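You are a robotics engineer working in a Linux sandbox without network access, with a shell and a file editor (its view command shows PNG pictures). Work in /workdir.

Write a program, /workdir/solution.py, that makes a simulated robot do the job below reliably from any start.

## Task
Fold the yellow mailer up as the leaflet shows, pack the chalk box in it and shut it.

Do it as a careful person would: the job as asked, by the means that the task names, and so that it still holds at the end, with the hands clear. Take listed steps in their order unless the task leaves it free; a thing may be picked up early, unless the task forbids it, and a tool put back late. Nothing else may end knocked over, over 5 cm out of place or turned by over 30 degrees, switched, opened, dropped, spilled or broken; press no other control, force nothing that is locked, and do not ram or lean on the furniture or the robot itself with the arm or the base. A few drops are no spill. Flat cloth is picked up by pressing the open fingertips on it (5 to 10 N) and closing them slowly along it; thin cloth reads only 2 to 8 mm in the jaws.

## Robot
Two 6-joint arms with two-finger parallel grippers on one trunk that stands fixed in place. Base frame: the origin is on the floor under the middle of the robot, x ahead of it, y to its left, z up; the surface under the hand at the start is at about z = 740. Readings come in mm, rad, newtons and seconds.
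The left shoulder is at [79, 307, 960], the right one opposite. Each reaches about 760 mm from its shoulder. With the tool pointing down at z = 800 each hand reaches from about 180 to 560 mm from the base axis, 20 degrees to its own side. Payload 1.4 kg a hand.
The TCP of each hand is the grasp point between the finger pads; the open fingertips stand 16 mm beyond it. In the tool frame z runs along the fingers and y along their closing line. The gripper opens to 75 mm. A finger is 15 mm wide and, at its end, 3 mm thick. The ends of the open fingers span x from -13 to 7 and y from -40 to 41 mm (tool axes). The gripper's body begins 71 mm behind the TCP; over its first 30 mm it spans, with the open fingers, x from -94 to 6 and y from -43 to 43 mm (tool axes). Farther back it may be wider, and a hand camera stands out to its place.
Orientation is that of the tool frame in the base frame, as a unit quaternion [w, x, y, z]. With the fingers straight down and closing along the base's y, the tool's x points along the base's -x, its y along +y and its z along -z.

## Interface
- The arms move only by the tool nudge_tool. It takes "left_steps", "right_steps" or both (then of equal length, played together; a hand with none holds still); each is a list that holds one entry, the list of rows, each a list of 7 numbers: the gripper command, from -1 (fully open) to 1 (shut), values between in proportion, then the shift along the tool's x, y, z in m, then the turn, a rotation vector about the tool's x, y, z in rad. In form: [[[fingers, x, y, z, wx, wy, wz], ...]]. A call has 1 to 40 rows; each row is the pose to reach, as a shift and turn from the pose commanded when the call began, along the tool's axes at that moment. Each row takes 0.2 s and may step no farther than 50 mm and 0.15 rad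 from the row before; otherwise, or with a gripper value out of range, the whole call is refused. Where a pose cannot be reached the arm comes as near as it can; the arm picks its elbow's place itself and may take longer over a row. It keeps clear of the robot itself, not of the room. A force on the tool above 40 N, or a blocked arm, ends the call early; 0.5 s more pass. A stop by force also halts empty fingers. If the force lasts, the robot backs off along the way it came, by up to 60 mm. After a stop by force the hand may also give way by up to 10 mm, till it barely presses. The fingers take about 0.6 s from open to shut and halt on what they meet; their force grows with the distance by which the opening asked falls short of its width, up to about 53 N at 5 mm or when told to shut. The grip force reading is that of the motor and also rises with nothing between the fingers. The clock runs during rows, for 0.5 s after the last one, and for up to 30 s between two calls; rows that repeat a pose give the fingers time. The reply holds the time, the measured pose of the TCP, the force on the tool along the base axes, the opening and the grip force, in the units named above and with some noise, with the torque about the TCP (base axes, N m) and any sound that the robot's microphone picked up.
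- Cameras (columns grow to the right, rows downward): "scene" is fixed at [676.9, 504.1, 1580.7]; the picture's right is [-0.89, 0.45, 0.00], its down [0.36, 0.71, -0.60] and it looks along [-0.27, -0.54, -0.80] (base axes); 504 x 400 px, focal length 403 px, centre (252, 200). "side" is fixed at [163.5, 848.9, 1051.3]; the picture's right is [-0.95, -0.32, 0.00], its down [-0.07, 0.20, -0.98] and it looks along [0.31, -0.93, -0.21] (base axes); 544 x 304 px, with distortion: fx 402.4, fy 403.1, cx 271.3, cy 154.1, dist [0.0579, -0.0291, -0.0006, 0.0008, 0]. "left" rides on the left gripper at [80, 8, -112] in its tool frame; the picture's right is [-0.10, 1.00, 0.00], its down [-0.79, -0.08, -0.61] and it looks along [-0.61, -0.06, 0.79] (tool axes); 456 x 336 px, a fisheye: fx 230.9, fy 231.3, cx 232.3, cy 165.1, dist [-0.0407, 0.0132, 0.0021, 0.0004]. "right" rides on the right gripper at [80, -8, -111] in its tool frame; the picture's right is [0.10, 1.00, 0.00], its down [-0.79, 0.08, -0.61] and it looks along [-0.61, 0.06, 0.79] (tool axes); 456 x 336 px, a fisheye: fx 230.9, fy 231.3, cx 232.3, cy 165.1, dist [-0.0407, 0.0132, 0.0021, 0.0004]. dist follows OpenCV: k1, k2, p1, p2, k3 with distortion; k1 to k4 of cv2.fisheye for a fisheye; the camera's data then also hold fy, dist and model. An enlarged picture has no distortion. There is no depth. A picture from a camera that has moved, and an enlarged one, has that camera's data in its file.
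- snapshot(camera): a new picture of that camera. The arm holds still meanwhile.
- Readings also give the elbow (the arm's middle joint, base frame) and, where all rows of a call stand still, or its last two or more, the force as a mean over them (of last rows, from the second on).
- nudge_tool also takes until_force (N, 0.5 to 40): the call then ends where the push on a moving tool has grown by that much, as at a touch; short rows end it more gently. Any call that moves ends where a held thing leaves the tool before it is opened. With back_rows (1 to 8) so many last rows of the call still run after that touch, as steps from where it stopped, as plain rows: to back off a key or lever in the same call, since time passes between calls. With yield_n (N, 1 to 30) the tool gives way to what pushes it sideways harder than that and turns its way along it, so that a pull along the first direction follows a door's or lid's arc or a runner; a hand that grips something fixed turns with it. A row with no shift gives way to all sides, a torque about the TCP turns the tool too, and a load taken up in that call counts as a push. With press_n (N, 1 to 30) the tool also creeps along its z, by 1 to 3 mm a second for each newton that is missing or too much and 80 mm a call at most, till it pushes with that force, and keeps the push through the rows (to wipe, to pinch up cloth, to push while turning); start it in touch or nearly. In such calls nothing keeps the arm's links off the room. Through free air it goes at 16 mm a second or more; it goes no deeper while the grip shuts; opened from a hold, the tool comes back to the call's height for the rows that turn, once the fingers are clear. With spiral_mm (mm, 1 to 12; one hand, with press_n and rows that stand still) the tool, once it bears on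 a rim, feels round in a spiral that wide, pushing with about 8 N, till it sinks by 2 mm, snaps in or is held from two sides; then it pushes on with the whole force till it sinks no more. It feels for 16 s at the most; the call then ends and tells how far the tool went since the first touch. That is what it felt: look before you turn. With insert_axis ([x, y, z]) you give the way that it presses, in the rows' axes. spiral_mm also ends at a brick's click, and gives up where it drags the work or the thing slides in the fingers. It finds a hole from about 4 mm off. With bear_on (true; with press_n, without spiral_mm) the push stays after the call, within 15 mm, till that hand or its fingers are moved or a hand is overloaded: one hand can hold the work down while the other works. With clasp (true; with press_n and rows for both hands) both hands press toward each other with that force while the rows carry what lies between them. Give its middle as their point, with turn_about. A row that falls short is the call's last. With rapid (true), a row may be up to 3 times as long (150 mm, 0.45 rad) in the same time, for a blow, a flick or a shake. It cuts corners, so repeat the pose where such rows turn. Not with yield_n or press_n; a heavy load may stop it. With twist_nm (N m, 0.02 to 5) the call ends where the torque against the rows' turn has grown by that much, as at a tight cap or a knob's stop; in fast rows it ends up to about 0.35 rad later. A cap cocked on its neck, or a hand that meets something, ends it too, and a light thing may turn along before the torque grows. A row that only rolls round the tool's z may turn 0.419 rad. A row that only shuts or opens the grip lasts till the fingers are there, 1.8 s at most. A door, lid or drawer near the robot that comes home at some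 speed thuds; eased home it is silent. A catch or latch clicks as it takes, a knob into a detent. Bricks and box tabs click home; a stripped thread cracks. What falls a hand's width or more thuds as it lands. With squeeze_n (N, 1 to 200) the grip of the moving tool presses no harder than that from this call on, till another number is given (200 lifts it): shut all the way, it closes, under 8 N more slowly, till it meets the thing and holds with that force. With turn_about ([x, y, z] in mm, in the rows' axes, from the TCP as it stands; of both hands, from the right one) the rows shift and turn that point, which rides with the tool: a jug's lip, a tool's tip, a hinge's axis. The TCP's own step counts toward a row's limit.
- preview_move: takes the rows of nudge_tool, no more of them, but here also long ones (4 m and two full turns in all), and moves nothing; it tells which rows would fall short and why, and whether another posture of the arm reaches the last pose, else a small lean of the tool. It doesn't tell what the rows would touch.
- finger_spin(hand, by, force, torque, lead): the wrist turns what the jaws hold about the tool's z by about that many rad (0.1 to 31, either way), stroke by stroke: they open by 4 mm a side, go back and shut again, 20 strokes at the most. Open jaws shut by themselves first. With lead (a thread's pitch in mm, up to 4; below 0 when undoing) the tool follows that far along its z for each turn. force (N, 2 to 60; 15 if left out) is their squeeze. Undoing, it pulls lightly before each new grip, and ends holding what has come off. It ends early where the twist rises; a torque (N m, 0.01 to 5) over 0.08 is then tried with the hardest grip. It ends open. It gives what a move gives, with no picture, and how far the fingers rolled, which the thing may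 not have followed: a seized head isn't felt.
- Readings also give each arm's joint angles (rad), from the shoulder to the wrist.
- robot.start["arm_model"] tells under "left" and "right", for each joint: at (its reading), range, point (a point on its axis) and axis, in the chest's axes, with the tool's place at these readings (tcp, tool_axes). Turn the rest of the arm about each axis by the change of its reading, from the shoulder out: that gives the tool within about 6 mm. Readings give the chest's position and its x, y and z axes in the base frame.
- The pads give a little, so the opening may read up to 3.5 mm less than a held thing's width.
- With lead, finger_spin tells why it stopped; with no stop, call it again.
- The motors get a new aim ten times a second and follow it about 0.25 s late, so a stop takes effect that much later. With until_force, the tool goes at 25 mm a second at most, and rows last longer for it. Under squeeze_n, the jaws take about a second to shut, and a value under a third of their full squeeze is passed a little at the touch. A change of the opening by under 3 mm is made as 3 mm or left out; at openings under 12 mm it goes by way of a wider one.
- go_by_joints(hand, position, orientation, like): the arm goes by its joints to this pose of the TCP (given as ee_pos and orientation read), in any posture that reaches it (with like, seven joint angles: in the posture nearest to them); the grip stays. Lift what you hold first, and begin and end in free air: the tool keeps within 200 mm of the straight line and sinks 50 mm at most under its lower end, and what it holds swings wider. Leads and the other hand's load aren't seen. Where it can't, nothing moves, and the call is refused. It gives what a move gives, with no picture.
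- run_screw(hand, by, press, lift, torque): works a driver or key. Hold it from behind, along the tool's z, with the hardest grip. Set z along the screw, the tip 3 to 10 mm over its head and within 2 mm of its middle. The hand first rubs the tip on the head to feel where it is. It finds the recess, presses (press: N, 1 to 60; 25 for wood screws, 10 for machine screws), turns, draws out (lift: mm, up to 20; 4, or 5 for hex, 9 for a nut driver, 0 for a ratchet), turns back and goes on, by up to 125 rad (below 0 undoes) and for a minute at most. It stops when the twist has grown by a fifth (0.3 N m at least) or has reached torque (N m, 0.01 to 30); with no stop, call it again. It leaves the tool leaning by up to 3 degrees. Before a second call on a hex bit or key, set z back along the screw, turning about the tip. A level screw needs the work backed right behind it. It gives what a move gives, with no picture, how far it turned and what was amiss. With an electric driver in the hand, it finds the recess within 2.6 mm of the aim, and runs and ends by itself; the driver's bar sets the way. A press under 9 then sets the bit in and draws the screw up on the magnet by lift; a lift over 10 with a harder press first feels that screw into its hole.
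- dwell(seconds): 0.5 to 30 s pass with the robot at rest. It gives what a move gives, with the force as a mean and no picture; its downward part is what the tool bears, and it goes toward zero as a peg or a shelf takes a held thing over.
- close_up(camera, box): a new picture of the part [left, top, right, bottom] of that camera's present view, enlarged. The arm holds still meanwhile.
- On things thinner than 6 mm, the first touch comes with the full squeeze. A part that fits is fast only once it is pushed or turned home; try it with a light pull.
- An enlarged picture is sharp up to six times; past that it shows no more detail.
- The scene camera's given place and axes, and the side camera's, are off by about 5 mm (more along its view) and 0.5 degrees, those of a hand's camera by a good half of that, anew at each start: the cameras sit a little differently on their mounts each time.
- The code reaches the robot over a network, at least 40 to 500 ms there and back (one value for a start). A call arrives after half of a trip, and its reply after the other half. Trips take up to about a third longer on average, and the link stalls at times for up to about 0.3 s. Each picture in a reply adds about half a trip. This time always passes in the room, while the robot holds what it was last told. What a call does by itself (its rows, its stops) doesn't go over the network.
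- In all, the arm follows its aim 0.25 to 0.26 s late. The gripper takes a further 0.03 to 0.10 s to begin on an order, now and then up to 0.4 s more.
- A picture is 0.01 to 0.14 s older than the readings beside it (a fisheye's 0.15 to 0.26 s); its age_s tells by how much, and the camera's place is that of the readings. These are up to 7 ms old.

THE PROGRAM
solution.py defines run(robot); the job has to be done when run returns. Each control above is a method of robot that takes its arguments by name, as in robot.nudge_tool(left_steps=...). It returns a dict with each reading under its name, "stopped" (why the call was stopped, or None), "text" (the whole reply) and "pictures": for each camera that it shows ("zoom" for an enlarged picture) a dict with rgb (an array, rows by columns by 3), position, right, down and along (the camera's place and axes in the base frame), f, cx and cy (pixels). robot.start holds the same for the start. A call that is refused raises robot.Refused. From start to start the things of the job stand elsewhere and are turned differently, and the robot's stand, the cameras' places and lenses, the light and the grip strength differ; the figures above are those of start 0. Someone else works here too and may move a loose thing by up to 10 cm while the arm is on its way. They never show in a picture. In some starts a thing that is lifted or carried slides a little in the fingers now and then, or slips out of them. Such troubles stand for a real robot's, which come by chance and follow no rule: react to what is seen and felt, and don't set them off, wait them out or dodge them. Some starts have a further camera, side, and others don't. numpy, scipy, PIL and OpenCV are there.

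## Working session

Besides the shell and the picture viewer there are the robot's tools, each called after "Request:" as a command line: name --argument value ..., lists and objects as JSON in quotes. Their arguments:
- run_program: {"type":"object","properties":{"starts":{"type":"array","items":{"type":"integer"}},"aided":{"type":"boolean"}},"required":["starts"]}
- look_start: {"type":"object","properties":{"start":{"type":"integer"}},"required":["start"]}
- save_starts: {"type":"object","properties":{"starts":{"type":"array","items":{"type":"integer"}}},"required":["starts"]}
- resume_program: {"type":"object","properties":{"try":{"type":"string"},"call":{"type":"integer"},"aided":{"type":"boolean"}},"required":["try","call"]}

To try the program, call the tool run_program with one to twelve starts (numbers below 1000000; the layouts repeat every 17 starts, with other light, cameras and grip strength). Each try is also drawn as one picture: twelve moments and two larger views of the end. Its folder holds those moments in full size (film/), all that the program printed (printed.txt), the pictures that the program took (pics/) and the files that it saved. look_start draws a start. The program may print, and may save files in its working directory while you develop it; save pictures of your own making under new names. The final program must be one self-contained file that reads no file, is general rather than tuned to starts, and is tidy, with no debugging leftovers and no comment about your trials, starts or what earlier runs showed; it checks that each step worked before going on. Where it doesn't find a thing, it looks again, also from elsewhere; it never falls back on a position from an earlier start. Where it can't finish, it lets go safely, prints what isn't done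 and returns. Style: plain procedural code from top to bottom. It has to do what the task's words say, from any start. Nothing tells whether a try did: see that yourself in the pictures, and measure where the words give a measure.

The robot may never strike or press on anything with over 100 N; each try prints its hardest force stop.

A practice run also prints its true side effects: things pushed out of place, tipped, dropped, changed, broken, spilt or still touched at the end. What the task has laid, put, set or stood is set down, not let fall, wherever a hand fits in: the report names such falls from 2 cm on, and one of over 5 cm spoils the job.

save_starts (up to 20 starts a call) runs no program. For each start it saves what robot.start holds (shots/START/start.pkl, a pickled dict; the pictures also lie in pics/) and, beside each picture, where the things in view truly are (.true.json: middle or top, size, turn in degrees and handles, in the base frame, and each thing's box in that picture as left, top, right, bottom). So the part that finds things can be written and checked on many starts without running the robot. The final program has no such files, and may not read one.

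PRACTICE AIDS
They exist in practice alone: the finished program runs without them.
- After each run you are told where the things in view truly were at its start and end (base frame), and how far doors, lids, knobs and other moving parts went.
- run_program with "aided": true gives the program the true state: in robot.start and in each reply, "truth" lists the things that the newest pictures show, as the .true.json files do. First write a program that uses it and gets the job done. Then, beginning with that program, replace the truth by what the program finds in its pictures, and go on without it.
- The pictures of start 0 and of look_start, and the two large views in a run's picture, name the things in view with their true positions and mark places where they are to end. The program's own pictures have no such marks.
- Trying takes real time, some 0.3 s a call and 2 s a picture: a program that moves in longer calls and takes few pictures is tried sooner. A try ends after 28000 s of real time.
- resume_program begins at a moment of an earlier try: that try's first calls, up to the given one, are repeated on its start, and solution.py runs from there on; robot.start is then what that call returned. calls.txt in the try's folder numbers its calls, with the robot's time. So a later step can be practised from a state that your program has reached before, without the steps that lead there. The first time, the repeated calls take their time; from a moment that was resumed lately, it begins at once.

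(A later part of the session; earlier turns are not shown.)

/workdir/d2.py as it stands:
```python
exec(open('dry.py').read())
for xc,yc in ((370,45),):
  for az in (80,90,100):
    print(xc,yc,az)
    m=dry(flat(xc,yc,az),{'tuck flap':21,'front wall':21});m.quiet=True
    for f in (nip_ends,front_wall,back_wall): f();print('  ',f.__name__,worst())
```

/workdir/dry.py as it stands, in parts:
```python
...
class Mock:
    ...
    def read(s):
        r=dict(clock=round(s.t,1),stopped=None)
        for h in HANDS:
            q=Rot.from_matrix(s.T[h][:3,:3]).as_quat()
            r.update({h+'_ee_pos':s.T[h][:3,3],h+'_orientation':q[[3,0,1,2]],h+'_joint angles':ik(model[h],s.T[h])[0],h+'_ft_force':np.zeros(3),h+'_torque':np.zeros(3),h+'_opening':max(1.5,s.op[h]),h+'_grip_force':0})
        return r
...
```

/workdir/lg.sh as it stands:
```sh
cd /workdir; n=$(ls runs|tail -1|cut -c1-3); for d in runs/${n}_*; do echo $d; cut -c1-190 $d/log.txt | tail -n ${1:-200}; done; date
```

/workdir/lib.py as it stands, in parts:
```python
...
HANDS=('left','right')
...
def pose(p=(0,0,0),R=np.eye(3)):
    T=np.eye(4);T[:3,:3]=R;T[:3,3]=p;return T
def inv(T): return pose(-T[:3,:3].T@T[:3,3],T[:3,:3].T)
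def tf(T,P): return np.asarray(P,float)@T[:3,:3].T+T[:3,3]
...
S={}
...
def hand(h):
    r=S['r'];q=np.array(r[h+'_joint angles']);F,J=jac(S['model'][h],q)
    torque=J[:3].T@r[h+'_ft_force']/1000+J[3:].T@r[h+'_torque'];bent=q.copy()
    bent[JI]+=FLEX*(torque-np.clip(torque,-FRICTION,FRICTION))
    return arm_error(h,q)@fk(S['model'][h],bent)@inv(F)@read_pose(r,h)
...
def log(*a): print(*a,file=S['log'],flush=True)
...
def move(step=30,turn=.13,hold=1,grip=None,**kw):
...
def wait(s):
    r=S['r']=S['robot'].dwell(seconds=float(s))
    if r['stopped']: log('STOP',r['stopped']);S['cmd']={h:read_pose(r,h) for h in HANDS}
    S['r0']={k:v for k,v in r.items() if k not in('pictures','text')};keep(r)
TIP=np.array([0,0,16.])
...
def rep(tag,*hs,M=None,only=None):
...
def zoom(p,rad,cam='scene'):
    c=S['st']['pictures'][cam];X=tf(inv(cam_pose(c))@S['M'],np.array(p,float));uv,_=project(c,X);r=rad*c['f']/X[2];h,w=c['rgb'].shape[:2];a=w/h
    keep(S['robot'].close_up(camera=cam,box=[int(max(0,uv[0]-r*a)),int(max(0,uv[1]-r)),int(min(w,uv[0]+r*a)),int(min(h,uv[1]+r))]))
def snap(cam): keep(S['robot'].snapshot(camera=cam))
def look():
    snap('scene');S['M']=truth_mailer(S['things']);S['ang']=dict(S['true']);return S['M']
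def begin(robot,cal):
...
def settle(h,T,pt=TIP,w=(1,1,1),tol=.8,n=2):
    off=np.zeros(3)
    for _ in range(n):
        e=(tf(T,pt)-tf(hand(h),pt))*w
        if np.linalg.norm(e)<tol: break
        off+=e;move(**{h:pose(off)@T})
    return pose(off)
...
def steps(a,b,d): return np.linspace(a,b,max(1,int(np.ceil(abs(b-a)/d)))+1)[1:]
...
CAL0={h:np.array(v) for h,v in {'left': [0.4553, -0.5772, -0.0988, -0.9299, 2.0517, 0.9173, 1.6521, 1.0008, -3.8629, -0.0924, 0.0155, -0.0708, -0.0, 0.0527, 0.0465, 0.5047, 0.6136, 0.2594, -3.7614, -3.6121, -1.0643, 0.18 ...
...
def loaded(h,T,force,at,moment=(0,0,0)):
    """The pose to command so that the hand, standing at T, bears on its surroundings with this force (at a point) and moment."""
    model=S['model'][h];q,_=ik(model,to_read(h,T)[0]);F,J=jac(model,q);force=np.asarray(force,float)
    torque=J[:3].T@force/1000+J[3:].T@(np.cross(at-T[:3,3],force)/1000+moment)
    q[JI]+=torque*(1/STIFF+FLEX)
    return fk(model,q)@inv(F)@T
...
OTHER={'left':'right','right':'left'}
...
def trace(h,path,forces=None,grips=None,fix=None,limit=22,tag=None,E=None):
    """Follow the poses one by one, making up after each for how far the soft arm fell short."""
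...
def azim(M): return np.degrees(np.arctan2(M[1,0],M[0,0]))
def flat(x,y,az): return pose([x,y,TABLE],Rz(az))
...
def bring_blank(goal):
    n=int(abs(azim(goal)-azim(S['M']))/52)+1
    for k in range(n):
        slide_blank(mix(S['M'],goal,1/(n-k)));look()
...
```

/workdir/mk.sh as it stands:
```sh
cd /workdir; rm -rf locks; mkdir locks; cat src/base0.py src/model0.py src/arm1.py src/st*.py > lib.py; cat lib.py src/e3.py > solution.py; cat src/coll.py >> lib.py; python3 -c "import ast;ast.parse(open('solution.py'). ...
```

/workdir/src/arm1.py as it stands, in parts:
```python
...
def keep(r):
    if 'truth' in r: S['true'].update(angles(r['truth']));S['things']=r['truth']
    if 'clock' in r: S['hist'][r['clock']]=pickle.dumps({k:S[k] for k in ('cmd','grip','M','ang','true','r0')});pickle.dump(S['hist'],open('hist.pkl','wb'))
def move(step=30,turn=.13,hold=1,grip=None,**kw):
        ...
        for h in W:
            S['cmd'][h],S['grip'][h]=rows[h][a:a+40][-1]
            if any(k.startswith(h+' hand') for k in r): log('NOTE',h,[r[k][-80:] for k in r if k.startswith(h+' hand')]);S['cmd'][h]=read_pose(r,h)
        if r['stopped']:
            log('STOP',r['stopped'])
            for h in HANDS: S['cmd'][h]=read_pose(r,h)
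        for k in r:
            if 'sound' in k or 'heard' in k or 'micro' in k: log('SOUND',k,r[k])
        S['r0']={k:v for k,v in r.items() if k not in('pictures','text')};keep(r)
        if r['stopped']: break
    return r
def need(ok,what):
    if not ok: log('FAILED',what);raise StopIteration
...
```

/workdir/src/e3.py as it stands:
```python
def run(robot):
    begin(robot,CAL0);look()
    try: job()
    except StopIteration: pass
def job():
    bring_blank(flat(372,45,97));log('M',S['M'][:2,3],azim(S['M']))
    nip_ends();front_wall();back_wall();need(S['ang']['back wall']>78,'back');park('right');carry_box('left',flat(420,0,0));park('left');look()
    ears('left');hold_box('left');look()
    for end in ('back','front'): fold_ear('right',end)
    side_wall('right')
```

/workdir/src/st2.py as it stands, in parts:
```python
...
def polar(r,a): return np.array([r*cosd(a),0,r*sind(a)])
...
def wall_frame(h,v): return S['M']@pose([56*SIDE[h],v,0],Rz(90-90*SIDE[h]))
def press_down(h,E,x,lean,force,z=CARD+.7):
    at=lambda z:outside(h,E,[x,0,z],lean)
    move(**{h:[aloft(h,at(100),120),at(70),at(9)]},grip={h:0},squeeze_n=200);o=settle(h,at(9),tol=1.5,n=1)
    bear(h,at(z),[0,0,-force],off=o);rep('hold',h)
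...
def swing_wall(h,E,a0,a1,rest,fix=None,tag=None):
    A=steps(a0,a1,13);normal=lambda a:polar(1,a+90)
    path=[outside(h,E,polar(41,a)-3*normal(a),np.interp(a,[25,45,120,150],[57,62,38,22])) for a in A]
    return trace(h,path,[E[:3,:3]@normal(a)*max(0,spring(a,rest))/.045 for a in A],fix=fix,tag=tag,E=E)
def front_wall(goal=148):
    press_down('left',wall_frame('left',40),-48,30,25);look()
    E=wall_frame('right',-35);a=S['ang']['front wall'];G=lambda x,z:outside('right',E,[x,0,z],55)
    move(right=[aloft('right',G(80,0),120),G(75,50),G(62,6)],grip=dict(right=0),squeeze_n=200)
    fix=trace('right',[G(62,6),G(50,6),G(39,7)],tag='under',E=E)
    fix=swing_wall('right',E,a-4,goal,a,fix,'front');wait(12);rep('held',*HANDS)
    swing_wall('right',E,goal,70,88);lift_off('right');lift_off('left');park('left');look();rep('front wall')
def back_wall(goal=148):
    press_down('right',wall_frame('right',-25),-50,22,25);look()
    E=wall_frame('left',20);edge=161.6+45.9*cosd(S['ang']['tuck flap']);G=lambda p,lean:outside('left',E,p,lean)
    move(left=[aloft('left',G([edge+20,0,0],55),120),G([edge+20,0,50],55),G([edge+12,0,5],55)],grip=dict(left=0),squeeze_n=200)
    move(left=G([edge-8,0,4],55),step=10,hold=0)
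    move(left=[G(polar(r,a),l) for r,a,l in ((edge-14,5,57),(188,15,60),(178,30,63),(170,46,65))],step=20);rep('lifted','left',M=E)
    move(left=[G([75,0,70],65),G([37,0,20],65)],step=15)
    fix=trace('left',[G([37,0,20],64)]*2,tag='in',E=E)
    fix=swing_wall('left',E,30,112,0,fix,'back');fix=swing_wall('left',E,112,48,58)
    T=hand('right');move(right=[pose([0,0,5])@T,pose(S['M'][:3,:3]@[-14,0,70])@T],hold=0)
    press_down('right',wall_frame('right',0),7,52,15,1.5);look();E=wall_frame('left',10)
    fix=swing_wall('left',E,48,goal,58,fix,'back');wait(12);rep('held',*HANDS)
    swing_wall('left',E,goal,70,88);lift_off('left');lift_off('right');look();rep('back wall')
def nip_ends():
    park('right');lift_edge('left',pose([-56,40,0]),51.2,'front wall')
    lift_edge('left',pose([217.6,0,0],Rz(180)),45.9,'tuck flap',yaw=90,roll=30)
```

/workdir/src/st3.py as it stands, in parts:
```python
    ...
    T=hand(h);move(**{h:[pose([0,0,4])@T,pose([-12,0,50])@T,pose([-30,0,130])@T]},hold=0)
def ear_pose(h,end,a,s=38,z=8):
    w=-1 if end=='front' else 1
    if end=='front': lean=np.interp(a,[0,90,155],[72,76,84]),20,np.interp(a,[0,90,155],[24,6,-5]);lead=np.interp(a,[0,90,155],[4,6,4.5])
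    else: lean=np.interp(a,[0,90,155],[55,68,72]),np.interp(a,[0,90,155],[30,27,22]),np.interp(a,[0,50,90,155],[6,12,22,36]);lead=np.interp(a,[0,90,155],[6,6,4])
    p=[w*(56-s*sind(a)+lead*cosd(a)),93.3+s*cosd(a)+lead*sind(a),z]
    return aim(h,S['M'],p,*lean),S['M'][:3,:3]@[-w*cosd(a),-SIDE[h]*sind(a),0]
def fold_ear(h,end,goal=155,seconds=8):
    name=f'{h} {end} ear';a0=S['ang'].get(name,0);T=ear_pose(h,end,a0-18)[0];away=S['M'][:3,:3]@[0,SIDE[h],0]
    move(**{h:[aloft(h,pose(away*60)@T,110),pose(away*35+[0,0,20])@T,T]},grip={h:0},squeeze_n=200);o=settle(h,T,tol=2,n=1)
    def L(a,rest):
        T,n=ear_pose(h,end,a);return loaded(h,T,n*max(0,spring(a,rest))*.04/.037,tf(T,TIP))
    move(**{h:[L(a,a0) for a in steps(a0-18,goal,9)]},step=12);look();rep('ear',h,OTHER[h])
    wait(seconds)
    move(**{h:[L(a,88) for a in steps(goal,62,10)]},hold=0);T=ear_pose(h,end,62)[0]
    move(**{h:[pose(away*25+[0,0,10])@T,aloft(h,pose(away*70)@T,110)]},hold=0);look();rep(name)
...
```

View /workdir/m.png

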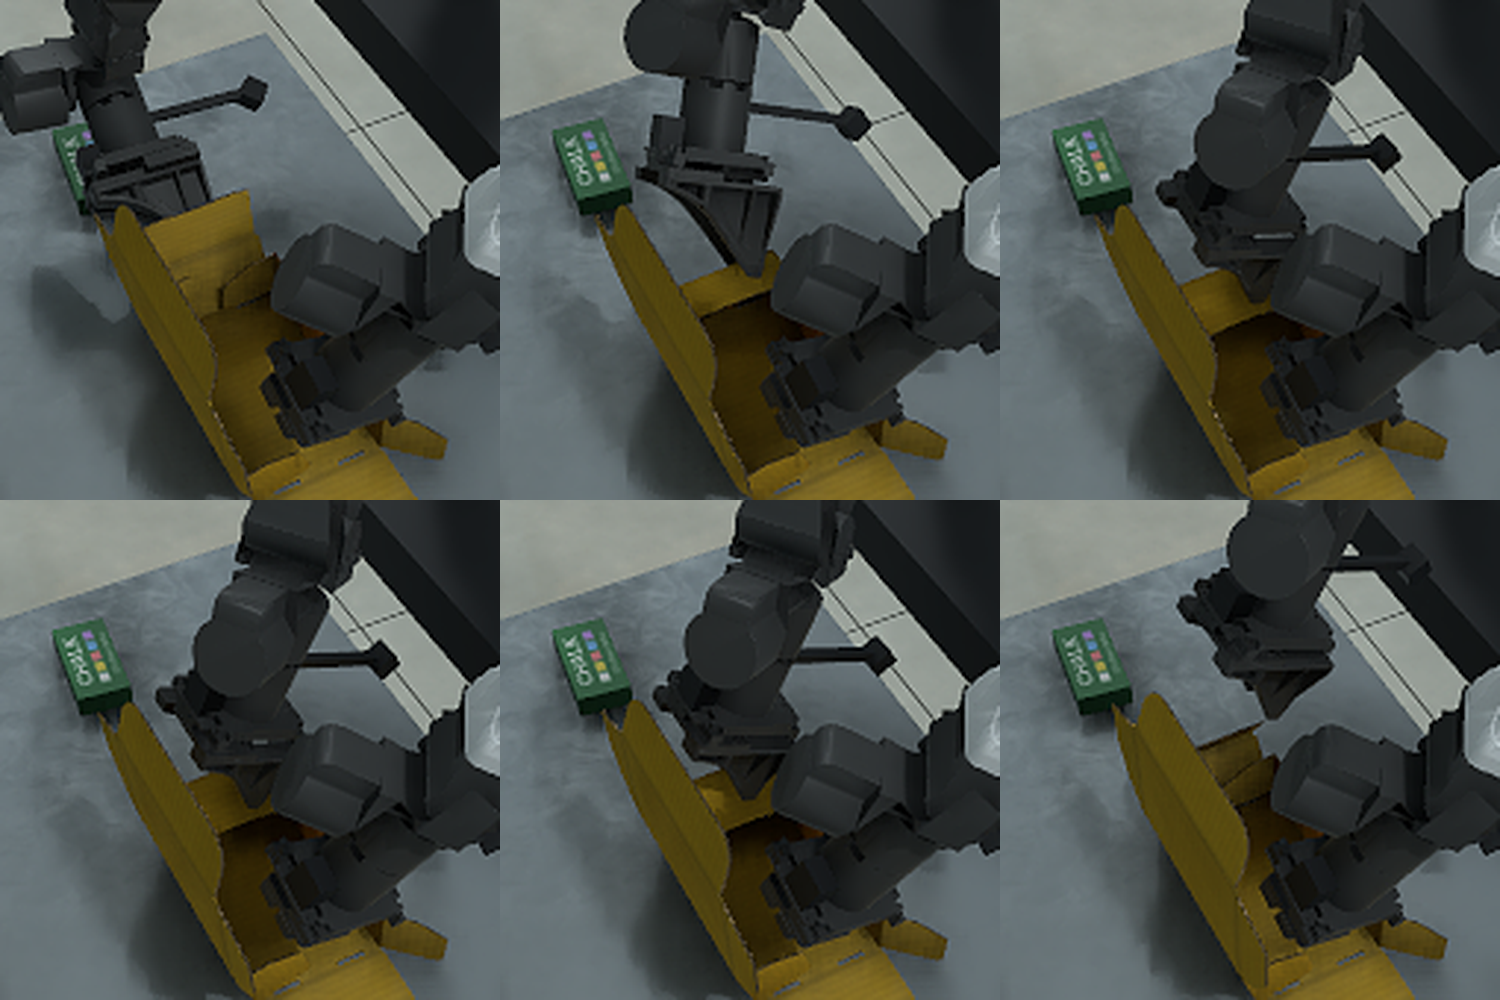

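```bash
cd /workdir
python3 - <<'E'
s=open('/workdir/src/st2.py').read()
a=s.index("    move(left=[G(polar(r,a),l) for");b=s.index("    fix=swing_wall('left',E,30,112")
s=s[:a]+"""    move(left=[G([edge-20,0,22],57),G([160,0,45],60),G([115,0,26],60)],step=16);snap('scene');rep('lifted',*HANDS,M=E)
    move(left=[G([72,0,13],60),G([42,0,12],60)],step=12);snap('scene');rep('in',*HANDS,M=E)
    fix=trace('left',[G([38,0,14],60)],tag='in',E=E)
"""+s[b:]
s=s.replace("swing_wall('left',E,30,112,0,fix,'back')","swing_wall('left',E,25,112,0,fix,'back')")
s=s.replace("goal=148","goal=156").replace("-48,30,25)","-48,30,23)").replace("-50,22,25)","-50,22,23)")
s=s.replace("    press_down('right',wall_frame('right',0),7,52,15,1.5)","    move(right=pose(S['M'][:3,:3]@[-70,0,25])@hand('right'),hold=0);look();press_down('right',wall_frame('right',0),7,52,15,1.5)")
open('/workdir/src/st2.py','w').write(s)
s=open('/workdir/src/st3.py').read()
a=s.index("    def L(a,rest):");b=s.index("    wait(seconds)")
s=s[:a]+"""    fix=trace(h,[ear_pose(h,end,a)[0] for a in steps(a0-18,goal,22)],limit=14);look();rep('ear',h,OTHER[h])
"""+s[b:]
s=s.replace("move(**{h:[L(a,88) for a in steps(goal,62,10)]},hold=0)","move(**{h:[ear_pose(h,end,a)[0] for a in steps(goal,62,10)]},hold=0)").replace("s=38,z=8","s=38,z=11").replace(";o=settle(h,T,tol=2,n=1)\n    fix","\n    fix")
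open('/workdir/src/st3.py','w').write(s)
s=open('/workdir/src/e3.py').read()
s=s.replace("    bring_blank(flat(372,45,97));log('M',S['M'][:2,3],azim(S['M']))\n    nip_ends();","    ").replace(">78,'back')",">84,'back')")
open('/workdir/src/e3.py','w').write(s)
E
sh mk.sh; awk '$2>160 && $2<166' runs/036_start0/calls.txt; cat > lg2.sh <<'E'
sh /workdir/lg.sh $1 | grep -v -E "^[0-9.]+ (down|touch|seat|press|shut|around|free|roll) \|" | sed -E 's/ my-?[0-9.]+//g; s/ op0.0 g[0-9]+//g; s/\.[0-9]?([] ])/\1/g; s/  +/ /g; s/\[ /[/g; s/ \| *$//'
E
```

```text
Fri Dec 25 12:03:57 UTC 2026
79 160.8 s nudge_tool
80 162.0 s nudge_tool
81 162.1 s snapshot
```

Request:
resume_program --try "runs/036_start0" --call 80 --aided true

```text
start 0: the program ran to its end; ended at 309 s after 115 calls; force stops 1, the hardest at 40 N; side effects: present flap is still touched; picture: runs/037_start0/film.png
truly, at the start (base frame, mm): yellow mailer middle [360.0, -37.0, 741.0], turned -73.0 degrees; chalk box middle [449.0, -312.0, 752.0], turned -96.0 degrees; yellow mailer inside top [363.0, -36.0, 742.0], turned -73.0 degrees; yellow mailer right front ear middle [318.0, -173.0, 741.0], turned to -0.0 degrees (shut 90.0, open 0.0); bed knob middle [284.0, 565.0, 753.0], turned 90.0 degrees; yellow mailer right inner wall middle [413.0, -207.0, 741.0], turned to 0.0 degrees (shut 90.0, open 0.0); yellow mailer right wall top middle [404.0, -180.0, 741.0], turned to 0.0 degrees (shut 90.0, open 0.0); yellow mailer right outer wall middle [396.0, -153.0, 741.0], turned to 0.0 degrees (shut 90.0, open 0.0); bed knob middle [324.0, 615.0, 753.0], turned 90.0 degrees; yellow mailer front wall middle [282.0, -61.0, 741.0], turned to 0.0 degrees (shut 90.0, open 0.0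); tennis ball middle [537.0, 387.0, 773.0], turned 82.0 degrees; yellow mailer right back ear middle [471.0, -125.0, 741.0], turned to 0.0 degrees (shut 90.0, open 0.0); crown board middle [474.0, 575.0, 744.0], turned -89.0 degrees; shelf divider middle [314.0, 690.0, 767.0], turned -85.0 degrees; yellow mailer back wall middle [438.0, -12.0, 741.0], turned to -0.0 degrees (shut 90.0, open 0.0); yellow mailer left inner wall middle [307.0, 133.0, 741.0], turned to 0.0 degrees (shut 90.0, open 0.0)
truly, at the end (base frame, mm): yellow mailer middle [360.0, -65.0, 741.0], turned -3.0 degrees; chalk box middle [449.0, -312.0, 752.0], turned -96.0 degrees; yellow mailer inside top [360.0, -61.0, 742.0], turned -3.0 degrees; yellow mailer tuck flap middle [367.0, 62.0, 905.0], turned to 22.5 degrees (shut 90.0, open 0.0); yellow mailer lid middle [367.0, 45.0, 830.0], turned to 25.7 degrees (shut 90.0, open 0.0); yellow mailer left lid wing middle [260.0, 52.0, 832.0], turned to 0.4 degrees (shut 90.0, open 0.0); yellow mailer front wall middle [357.0, -122.0, 767.0], turned to 88.2 degrees (shut 90.0, open 0.0); yellow mailer right lid wing middle [473.0, 40.0, 832.0], turned to 0.2 degrees (shut 90.0, open 0.0); yellow mailer back wall middle [364.0, 9.0, 760.0], turned to 45.3 degrees (shut 90.0, open 0.0); yellow mailer left front ear middle [239.0, -118.0, 765.0], turned to -8.5 degrees (shut 90.0, open 0.0); yellow mailer left back ear middle [247.0, 15.0, 758.0], turned to 0.4 degrees (shut 90.0, open 0.0); yellow mailer right front ear middle [474.0, -132.0, 765.0], turned to -8.5 degrees (shut 90.0, open 0.0); yellow mailer right back ear middle [482.0, 1.0, 759.0], turned to 0.5 degrees (shut 90.0, open 0.0); yellow mailer left outer wall middle [238.0, -58.0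, 741.0], turned to 0.1 degrees (shut 90.0, open 0.0); yellow mailer right outer wall middle [482.0, -72.0, 741.0], turned to 0.4 degrees (shut 90.0, open 0.0); yellow mailer left wall top middle [210.0, -56.0, 741.0], turned to -1.4 degrees (shut 90.0, open 0.0)
truly, parts that move: yellow mailer right front ear turns from 90 (shut) to 0 (open) degrees: -0 at the start, -27.7 to 0.2 on the way, -8.5 at the end; yellow mailer right inner wall turns from 90 (shut) to 0 (open) degrees: 0 at the start, 0 to 23 on the way, 23 at the end; yellow mailer right wall top turns from 90 (shut) to 0 (open) degrees: 0 at the start, -0.2 to 0 on the way, -0.2 at the end; yellow mailer right outer wall turns from 90 (shut) to 0 (open) degrees: 0 at the start, 0 to 1.3 on the way, 0.4 at the end; yellow mailer front wall turns from 90 (shut) to 0 (open) degrees: 0 at the start, 0 to 149 on the way, 88.2 at the end; yellow mailer right back ear turns from 90 (shut) to 0 (open) degrees: 0 at the start, 0 to 0.6 on the way, 0.5 at the end; yellow mailer back wall turns from 90 (shut) to 0 (open) degrees: -0 at the start, -0.1 to 84.8 on the way, 45.3 at the end; yellow mailer left inner wall turns from 90 (shut) to 0 (open) degrees: 0 at the start, 0 to 25.4 on the way, 21.1 at the end
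```

```bash
cd /workdir; sh lg2.sh
```

```text
runs/037_start0
resumed /workdir/runs/036_start0/hist.pkl
171 hold | L[7 42 4] p31 F[2 3 27]
177 under e[-0 0 -1] fix[-0 0 -1] | R[62 -0 7] p55 F[1 -1 0]
178 under e[0 0 -0] fix[0 1 -1] | R[49 -0 6] p55 F[0 -1 1]
179 under e[-0 0 -0] fix[0 1 -2] | R[39 -0 7] p56 F[1 -2 3]
180 front e[0 -0 2] fix[1 1 -0] | R[36 0 14] p58 F[0 -2 1] | fw=29
182 front e[2 -0 0] fix[2 1 0] | R[30 0 24] p61 F[1 0 -3] | fw=42
183 front e[2 1 -4] fix[4 2 -3] | R[23 -1 35] p60 F[2 -3 -4] | fw=58
184 front e[3 -0 -2] fix[7 1 -5] | R[15 0 39] p55 F[2 4 -6] | fw=70
186 front e[4 -0 -2] fix[10 1 -7] | R[5 0 42] p52 F[1 5 -4] | fw=84
187 front e[5 1 -3] fix[14 2 -9] | R[-4 -1 44] p48 F[3 -1 -1] | fw=95
188 front e[2 3 -1] fix[16 4 -10] | R[-10 -3 41] p43 F[4 -7 2] | fw=104
190 front e[2 -2 3] fix[17 3 -7] | R[-18 2 34] p39 F[3 -2 2] | fw=117
191 front e[2 0 4] fix[19 3 -4] | R[-26 -0 28] p32 F[3 -5 5] | fw=132
192 front e[-2 0 4] fix[17 3 -1] | R[-28 -0 22] p25 F[5 -5 6] | fw=140 lfe=-4 rfe=-4
194 front e[-3 -1 -0] fix[14 2 -1] | R[-32 1 20 ] p22 F[2 -1 10] | fw=146 lfe=-18 rfe=-18
206 held | L[6 42 5] p31 F[0 1 26] | R[-24 -36 18 ] p-21 F[-4 1 8] | fw=148 lfe=-25 rfe=-25
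223 front wall | fw=88 lfe=-12 rfe=-12
230 hold | R[-8 -18 -0 ] p-21 F[0 0 24]
238 lifted | L[123 -0 25] p59 F[7 0 1] | R[-64 -38 0] p-21 F[1 0 24] | bw=8 l=17 flap=29
STOP stopped in row 3 (right hand): the force on the tool passed its limit at 40 N (the readings are from after the stop); the commanded pose is now the measured one
239 in | L[121 0 24] p58 F[-1 4 2] | R[-68 -42 2 ] p-21 F[2 -2 0] | bw=6 l=14 flap=25 | M[-12 -1] 1 t1
242 in e[-3 2 -0] fix[-2 2 -0] | L[41 -2 14] p60 F[4 1 2] | bw=2 fw=87 l=19 flap=32 | M[-85 -4] 2 t0
244 back e[4 3 -14] fix[1 4 -10] | L[29 -3 36] p64 F[5 -2 -1] | bw=5 l=26 flap=19 | M[-85 -4] 1 t0
245 back e[3 2 -9] fix[3 6 -17] | L[25 -2 39 ] p63 F[4 -1 -3] | bw=2 l=34 flap=17 | M[-85 -4] 1 t0
246 back e[8 -0 -7 ] fix[8 5 -20] | L[13 0 41] p59 F[3 -2 0] | bw=4 l=39 flap=24 | M[-86 -5 ] 2 t0
247 back e[8 -2 -1] fix[12 2 -18] | L[5 2 40] p53 F[2 -1 0] | bw=6 l=42 flap=28 | M[-86 -4] 2 t0
248 back e[5 -2 0] fix[15 0 -16] | L[-0 2 40] p48 F[3 2 0] | bw=8 l=46 | M[-86 -4] 2 t0
249 back e[3 -1 3] fix[17 -1 -13] | L[-7 1 37] p44 F[2 1 0] | l=52 | M[-86 -4] 2 t0
250 back e[1 0 5] fix[18 -0 -9] | L[-14 -0 33] p39 F[1 2 -1] | l=58 | M[-86 -4] 2 t0
267 hold | R[-64 0 1] p-50 F[0 0 16] | bw=2 l=30 flap=23
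271 back e[-0 1 1] fix[2 1 -1] | L[24 -1 32] p57 F[1 -4 -3] | rfe=-9 | M[-10 -2] -3 t20
272 back e[4 -0 -5] fix[5 0 -5] | L[10 0 43] p55 F[1 0 -1] | | M[-12 -2] -3 t26
273 back e[6 -0 -5] fix[9 0 -9] | L[1 0 46] p51 F[1 1 0] | fw=89 lfe=-11 | M[-14 -3] -4 t31
275 back e[6 0 -2] fix[14 0 -11] | L[-7 -0 43] p46 F[1 0 -3] | fw=94 low=-1 | M[-16 -3] -4 t35
276 back e[5 1 -0] fix[18 1 -12] | L[-15 -1 40] p43 F[1 1 0] | fw=98 lfe=-9 | M[-19 -4 ] -4 t40
277 back e[1 -0 5] fix[18 1 -8] | L[-19 0 31] p38 F[0 -1 -1] | fw=101 l=27 rfe=-8 | M[-21 -4] -4 t43
278 back e[-6 -3 -0] fix[14 -2 -8] | L[-18 3 32] p32 F[7 3 5] | fw=106 rfe=-5 row=1 | M[-24 -4] -4 t46
280 back e[-8 -4 6 ] fix[8 -5 -4] | L[-22 4 20] p24 F[5 2 4] | bw=70 fw=99 low=1 rfe=-9 | M[-13 -5] -4 t27
281 back e[-22 -3 18] fix[-7 -8 9] | L[-14 3 0] p16 F[7 3 7] | bw=85 fw=96 | M[-11 -5] -4 t19
294 held | L[41 13 1 ] p16 F[6 2 7] | R[-63 -0 0] p-50 F[-2 -1 15] | | M[-11 -5] -4 t19
308 back wall | bw=45 fw=88 liw=21 lwt=-1 l=26
FAILED back
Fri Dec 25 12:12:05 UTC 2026
```

```bash
cd /workdir
python3 - <<'E'
s=open('/workdir/src/st2.py').read()
a=s.index("    move(left=G([edge-8,0,4],55)");b=s.index("    fix=swing_wall('left',E,25,112")
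s=s[:a]+"""    move(left=G([edge-10,0,4],55),step=10,hold=0)
    flap=S['ang']['tuck flap'];spot=lambda b:G(polar(52,b)+polar(109.7,1.6*b)+polar(30,1.75*b+flap)-polar(3,1.75*b+flap+90),np.interp(b,[0,20],[56,62]))
    move(left=[spot(b) for b in steps(0,30,5)],step=25,hold=0);snap('scene');rep('lift',*HANDS,M=E)
    move(left=[spot(b) for b in steps(30,64,5)],step=25);wait(3);snap('scene');rep('lifted',*HANDS,M=E)
    move(left=[spot(b) for b in steps(64,22,7)]+[G([130,0,60],64)],step=30,hold=0);snap('scene');rep('rest',*HANDS,M=E)
    move(left=[G([75,0,24],64),G([42,0,16],63)],step=15);snap('scene');rep('in',*HANDS,M=E)
    fix=trace('left',[G([38,0,16],63)],tag='in',E=E)
"""+s[b:]
s=s.replace("swing_wall('left',E,25,112,0,fix,'back');fix=swing_wall('left',E,112,48,58)","swing_wall('left',E,28,122,30,fix,'back');fix=swing_wall('left',E,122,52,62)").replace("swing_wall('left',E,48,goal,58","swing_wall('left',E,52,goal,62").replace("wait(12)","wait(15)")
open('/workdir/src/st2.py','w').write(s)
s=open('/workdir/src/e3.py').read()
s=s.replace("front_wall();","")
open('/workdir/src/e3.py','w').write(s)
s=open('/workdir/src/arm1.py').read()
s=s.replace("""        S['r0']={k:v for k,v in r.items() if k not in('pictures','text')};keep(r)
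        if r['stopped']: break""","""        S['r0']={k:v for k,v in r.items() if k not in('pictures','text')};keep(r)
        if r['stopped']: need('40 N' not in r['stopped'],'force');break""")
open('/workdir/src/arm1.py','w').write(s)
E
sh mk.sh; awk '$2>220 && $2<226' runs/037_start0/calls.txt; sed -i 's/for f in (nip_ends,front_wall,back_wall)/for f in (back_wall,)/' d2.py; python3 d2.py
```

```text
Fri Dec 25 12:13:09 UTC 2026
125 221.1 s nudge_tool
126 223.0 s nudge_tool
127 223.1 s snapshot
370 45 80
   back_wall lspare=2@back_wall:383
370 45 90
   back_wall 
370 45 100
   back_wall 
```

Request:
resume_program --try "runs/037_start0" --call 126 --aided true

```text
start 0: the program ran to its end; ended at 509 s after 200 calls; force stops 0; side effects: present left front ear is still touched; picture: runs/038_start0/film.png
truly, at the start (base frame, mm): yellow mailer middle [360.0, -37.0, 741.0], turned -73.0 degrees; chalk box middle [449.0, -312.0, 752.0], turned -96.0 degrees; yellow mailer inside top [363.0, -36.0, 742.0], turned -73.0 degrees; yellow mailer right front ear middle [318.0, -173.0, 741.0], turned to -0.0 degrees (shut 90.0, open 0.0); bed knob middle [284.0, 565.0, 753.0], turned 90.0 degrees; yellow mailer right inner wall middle [413.0, -207.0, 741.0], turned to 0.0 degrees (shut 90.0, open 0.0); yellow mailer right wall top middle [404.0, -180.0, 741.0], turned to 0.0 degrees (shut 90.0, open 0.0); yellow mailer right outer wall middle [396.0, -153.0, 741.0], turned to 0.0 degrees (shut 90.0, open 0.0); bed knob middle [324.0, 615.0, 753.0], turned 90.0 degrees; yellow mailer front wall middle [282.0, -61.0, 741.0], turned to 0.0 degrees (shut 90.0, open 0.0); tennis ball middle [537.0, 387.0, 773.0], turned 82.0 degrees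; yellow mailer right back ear middle [471.0, -125.0, 741.0], turned to 0.0 degrees (shut 90.0, open 0.0); crown board middle [474.0, 575.0, 744.0], turned -89.0 degrees; shelf divider middle [314.0, 690.0, 767.0], turned -85.0 degrees; yellow mailer back wall middle [438.0, -12.0, 741.0], turned to -0.0 degrees (shut 90.0, open 0.0); yellow mailer left inner wall middle [307.0, 133.0, 741.0], turned to 0.0 degrees (shut 90.0, open 0.0)
truly, at the end (base frame, mm): yellow mailer middle [414.0, -14.0, 741.0], turned -89.0 degrees; chalk box middle [450.0, -290.0, 752.0], turned -96.0 degrees; yellow mailer inside top [418.0, -14.0, 742.0], turned -89.0 degrees; yellow mailer left front ear middle [375.0, 87.0, 768.0], turned to 69.2 degrees (shut 90.0, open 0.0); yellow mailer left outer wall middle [411.0, 108.0, 741.0], turned to 0.7 degrees (shut 90.0, open 0.0); yellow mailer left back ear middle [447.0, 81.0, 769.0], turned to 87.6 degrees (shut 90.0, open 0.0); yellow mailer front wall middle [354.0, -15.0, 766.0], turned to 82.2 degrees (shut 90.0, open 0.0); yellow mailer left wall top middle [411.0, 136.0, 742.0], turned to 0.1 degrees (shut 90.0, open 0.0); yellow mailer right inner wall middle [416.0, -120.0, 799.0], turned to 74.0 degrees (shut 90.0, open 0.0); yellow mailer back wall middle [473.0, -13.0, 767.0], turned to 81.6 degrees (shut 90.0, open 0.0); yellow mailer right front ear middle [380.0, -109.0, 769.0], turned to 88.9 degrees (shut 90.0, open 0.0); yellow mailer left inner wall middle [410.0, 161.0, 753.0], turned to 25.1 degrees (shut 90.0, open 0.0); yellow mailer right wall top middle [416.0, -142.0, 785.0], turned to 26.3 degrees (shut 90.0, open 0.0); yellow mailer right outer wall middle [416.0, -126.0, 762.0], turned to 52.7 degrees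 (shut 90.0, open 0.0); yellow mailer right lid wing middle [487.0, -120.0, 849.0], turned to 0.2 degrees (shut 90.0, open 0.0); yellow mailer left lid wing middle [483.0, 94.0, 849.0], turned to 0.3 degrees (shut 90.0, open 0.0)
truly, parts that move: yellow mailer right front ear turns from 90 (shut) to 0 (open) degrees: -0 at the start, -27.7 to 152.5 on the way, 88.9 at the end; yellow mailer right inner wall turns from 90 (shut) to 0 (open) degrees: 0 at the start, 0 to 128.7 on the way, 74 at the end; yellow mailer right wall top turns from 90 (shut) to 0 (open) degrees: 0 at the start, -0.2 to 52.4 on the way, 26.3 at the end; yellow mailer right outer wall turns from 90 (shut) to 0 (open) degrees: 0 at the start, 0 to 93.4 on the way, 52.7 at the end; yellow mailer front wall turns from 90 (shut) to 0 (open) degrees: 0 at the start, 0 to 149 on the way, 82.2 at the end; yellow mailer right back ear turns from 90 (shut) to 0 (open) degrees: 0 at the start, -7.4 to 146.9 on the way, 89.3 at the end; yellow mailer back wall turns from 90 (shut) to 0 (open) degrees: -0 at the start, -0.1 to 144.1 on the way, 81.6 at the end; yellow mailer left inner wall turns from 90 (shut) to 0 (open) degrees: 0 at the start, 0 to 25.4 on the way, 25.1 at the end
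```

```bash
cd /workdir; sh lg2.sh
```

```text
runs/038_start0
resumed /workdir/runs/037_start0/hist.pkl
231 hold | R[-8 -20 0] p-22 F[2 -2 23]
238 lift | L[133 0 131] p61 F[1 2 0] | R[-63 -40 0] p-22 F[1 -2 25] | bw=30 l=14 flap=27
244 lifted | L[-18 -1 178] p63 F[0 -2 0] | R[-63 -39 0] p-22 F[1 -1 24] | bw=86 l=10
248 rest | L[131 -1 60] p64 F[-1 0 1] | R[-64 -39 0 ] p-22 F[1 -1 23] | bw=41 l=1 flap=23
250 in | L[42 0 13] p63 F[1 -1 -1] | R[-64 -39 0] p-22 F[1 -1 24]
251 in e[-0 0 2] fix[-0 0 2] | L[38 -0 13] p63 F[0 0 -1]
253 back e[3 -0 -4] fix[2 -0 -2] | L[30 0 28] p62 F[3 -3 -4] | bw=50
254 back e[5 -1 -8] fix[6 -1 -8] | L[22 1 38] p62 F[1 -1 -2] | bw=60
255 back e[4 -1 -6] fix[9 -2 -12] | L[16 1 41] p58 F[2 0 -1] | bw=69
256 back e[3 -0 -1] fix[11 -2 -13] | L[9 0 40] p53 F[1 0 -2] | bw=76
257 back e[1 0 2] fix[12 -2 -12] | L[3 -0 38] p48 F[3 -2 -3] | bw=85
259 back e[0 0 4] fix[12 -2 -9] | L[-3 -0 36] p44 F[3 -1 -1] | bw=96
260 back e[-0 -0 6] fix[12 -2 -5] | L[-11 0 33] p40 F[3 2 0] | bw=108
261 back e[-2 -1 6] fix[10 -3 -0] | L[-16 1 30] p36 F[4 3 3] | bw=119 l=-4
279 hold | R[-64 0 0] p-52 F[0 -1 15] | bw=56 l=-0 flap=20
281 back e[-0 -0 0] fix[1 -1 -0] | L[20 0 35] p56 F[1 0 -1] | | M[-4 -0] -2 t0
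282 back e[4 -0 -3] fix[4 -1 -3] | L[7 0 43] p53 F[1 0 0] | bw=66 | M[-8 -3] -0 t2
283 back e[5 -0 -3] fix[7 -2 -5] | L[-2 0 44] p48 F[1 0 -2] | bw=79 | M[-8 -3] -0 t3
284 back e[3 -1 1] fix[10 -3 -4] | L[-10 1 39 ] p43 F[3 1 0] | bw=89 | M[-8 -3] -0 t4
286 back e[-0 -0 5] fix[10 -3 -0] | L[-15 0 32] p38 F[4 1 -3] | bw=104 | M[-8 -3] 0 t0
287 back e[0 0 4] fix[10 -3 3] | L[-24 -0 28] p32 F[3 3 2] | bw=120 | M[-9 -3] 0 t0
288 back e[1 1 3] fix[11 -2 5] | L[-32 -1 23] p25 F[1 -3 2] | bw=137 | M[-8 -3] 0 t0
290 back e[-3 -0 -1] fix[9 -2 4] | L[-33 0 21 ] p22 F[4 4 8] | bw=142 lbe=-3 rbe=-3 | M[-8 -3] 0 t0
305 held | L[22 8 20] p21 F[1 0 6] | R[-64 0 1] p-52 F[0 -1 16] | bw=143 lbe=-6 rbe=-6 | M[-8 -3] 0 t0
319 back wall | bw=84 lbe=-1 rbe=-1
328 pinch | L[-55 39 27] p0 F[1 -1 1] op1 g52 | bw=83 fw=90
350 hold | R[-20 -50 -0] p-25 F[0 0 24] | bw=82 fw=88
363 ear | L[32 61 9 ] p-37 F[-2 1 -3] | R[-19 -50 0] p-25 F[1 1 24] | bw=81 lbe=148
376 left back ear | bw=78 lbe=88
389 ear | L[-34 59 11] p5 F[0 0 1] | R[-20 -50 -0] p-25 F[0 0 24] | fw=84 lfe=154
402 left front ear | lfe=91
414 hold | L[-16 52 5] p-26 F[0 0 23]
426 ear | R[34 -60 11] p-38 F[-2 -2 2] | L[-17 53 4] p-25 F[-1 0 23] | bw=80 rbe=147
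440 right back ear | rbe=87
453 ear | R[-35 -59 11] p5 F[-3 -2 0] | L[-16 52 5] p-25 F[0 0 24] | fw=81 rfe=152
466 right front ear | rfe=91
477 outer e[1 2 8 ] fix[1 2 6] | R[-21 -119 28 ] p-9 F[2 -1 -3] | riw=26 row=52
479 outer e[-0 -1 0] fix[1 1 6] | R[-19 -107 39] p-19 F[3 -1 -2] | row=74
480 outer e[-0 -1 -2] fix[1 -0 4] | R[-19 -97 44 ] p-30 F[3 -2 -3] | rbe=89 row=88
481 open e[1 -2 -1] fix[2 -2 3] | R[-21 -93 53] p-29 F[1 -1 -1] op21 g0 | row=90 rwt=2
482 open e[1 -0 -1] fix[3 -2 2] | R[-21 -92 63] p-30 F[1 -1 -2] op42 g0 | riw=28 row=86
484 roll e[0 -1 -3] fix[3 -3 -0] | R[-20 -85 63] p-29 F[2 0 0] op42 g0 | rbe=91 riw=33 row=91 rwt=4
485 roll e[-0 -2 -2] fix[3 -5 -2] | R[-19 -81 59] p-30 F[2 -1 -4] op42 g0 | rbe=98 rfe=100 riw=44 row=92 rwt=10
486 roll e[-0 -3 -2 ] fix[3 -7 -3] | R[-19 -77 56] p-30 F[3 -1 -2] op42 g0 | rbe=104 rfe=108 riw=55 row=93 rwt=13
488 roll e[-1 -4 -1] fix[2 -9 -5] | R[-18 -74 52] p-28 F[0 -1 -2] op42 g0 | rbe=107 rfe=111 riw=69
489 roll e[-3 -4 -2] fix[-0 -12 -7] | R[-17 -72 49] p-26 F[-2 -2 3] op42 g0 | rbe=106 rfe=109 riw=80
490 roll e[-3 -3 -0] fix[-3 -15 -7] | R[-16 -72 42] p-26 F[-2 -3 3] op42 g0 | rbe=102 rfe=104 riw=97 rwt=12
491 down e[-3 -3 -1] fix[-5 -17 -8] | R[-16 -72 35] p-26 F[-2 -1 1] op42 g0 | bw=79 rbe=96 rfe=97 riw=109 row=92 rwt=11
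493 down e[-1 -1 -1] fix[-6 -18 -9] | R[-18 -74 27] p-25 F[-3 -3 2] op42 g1 | rbe=92 rfe=92 riw=118 rwt=10
494 down e[-1 -0 1] fix[-7 -19 -8] | R[-18 -75 18] p-25 F[0 -1 2] op42 g0 | rbe=89 rfe=90 riw=124 row=89 rwt=7
496 close e[-1 -3 1] fix[-8 -19 -7] | R[-18 -76 18] p-26 F[4 4 -2] op34 g0 | riw=129 row=90 rwt=14
STOP stopped in row 1 (right hand): the held thing left the tool; the commanded pose is now the measured one
498 close e[-1 -0 2] fix[-9 -20 -5] | R[-19 -83 17] p-25 F[1 0 -1] op24 g2 | rwt=26
STOP stopped in row 3 (right hand): the held thing left the tool; the commanded pose is now the measured one
500 close e[4 9 2] fix[-5 -13 -3] | R[-24 -97 17] p-23 F[0 -1 1] op16 g2 | bw=81 lfe=80 riw=126 rwt=38 | M[-6 -9] 1 t0
502 close e[6 8 2] fix[-1 -6 -1] | R[-26 -99 17] p-24 F[-4 -2 1] op13 g1 | riw=124 rwt=44 | M[-5 -8 ] 1 t0
STOP stopped in row 1 (right hand): the held thing left the tool; the commanded pose is now the measured one
503 close e[4 5 2 ] fix[2 -3 0] | R[-24 -98 18 ] p-24 F[-2 -1 0] op7 g3 | rwt=52 | M[-5 -5] 1 t0
505 pinched | L[-12 53 6] p-25 F[0 -1 0] | R[-20 -92 18] p-24 F[0 0 1] op5 g53 | riw=127
508 right side | lfe=69 rfe=89 riw=74 row=53 rwt=26
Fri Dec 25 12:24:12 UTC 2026
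```

```bash
cd /workdir
tail -12 runs/038_start0/calls.txt; cat > src/e3.py <<'E'
def run(robot):
    begin(robot,CAL0);look()
    try: job()
    except StopIteration: pass
def dump():
    I=inv(S['M'])
    for t in S['things']:
        if 'right' in t['name'] and 'lid' not in t['name'] or t['name'][-9:] in('back wall','ront wall'): log(t['name'][14:],t['now'],'c',tf(I,t['centre']),'p',tf(I,t['pivot']),t['size'],[k for k in t if k not in('name','now','centre','pivot','size')][:12] if 'inner' in t['name'] else '')
def job():
    dump();wait(.5);log(S['r']['text'][:60],[k for k in S['r'] if not k.startswith(('left','right'))]);snap('left');snap('right');snap('side');zoom([0,-90,30],70);zoom([0,-90,30],90,'side')
    M=S['M'];h='right';T=hand(h)
    for sq in (14,8):
        move(grip={h:0},squeeze_n=sq,hold=2);rep('sq',h)
        for f in (12,22,30):
            move(**{h:loaded(h,T,[0,0,-f],tf(T,TIP))},step=10);snap('scene');rep(f'push {f}',h);log([k for k in S['r'] if not k.startswith(('left','right'))][4:])
        move(**{h:T})
    move(grip={h:30},squeeze_n=200,hold=2);look();rep('open',h)
E
sh mk.sh
```

```text
315 498.3 s snapshot
316 500.9 s nudge_tool
317 501.1 s snapshot
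318 502.8 s nudge_tool
319 502.9 s snapshot
320 503.8 s nudge_tool
321 503.9 s snapshot
322 505.6 s nudge_tool
323 505.7 s snapshot
324 507.2 s nudge_tool
325 508.7 s nudge_tool
326 508.8 s snapshot
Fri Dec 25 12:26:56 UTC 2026
```

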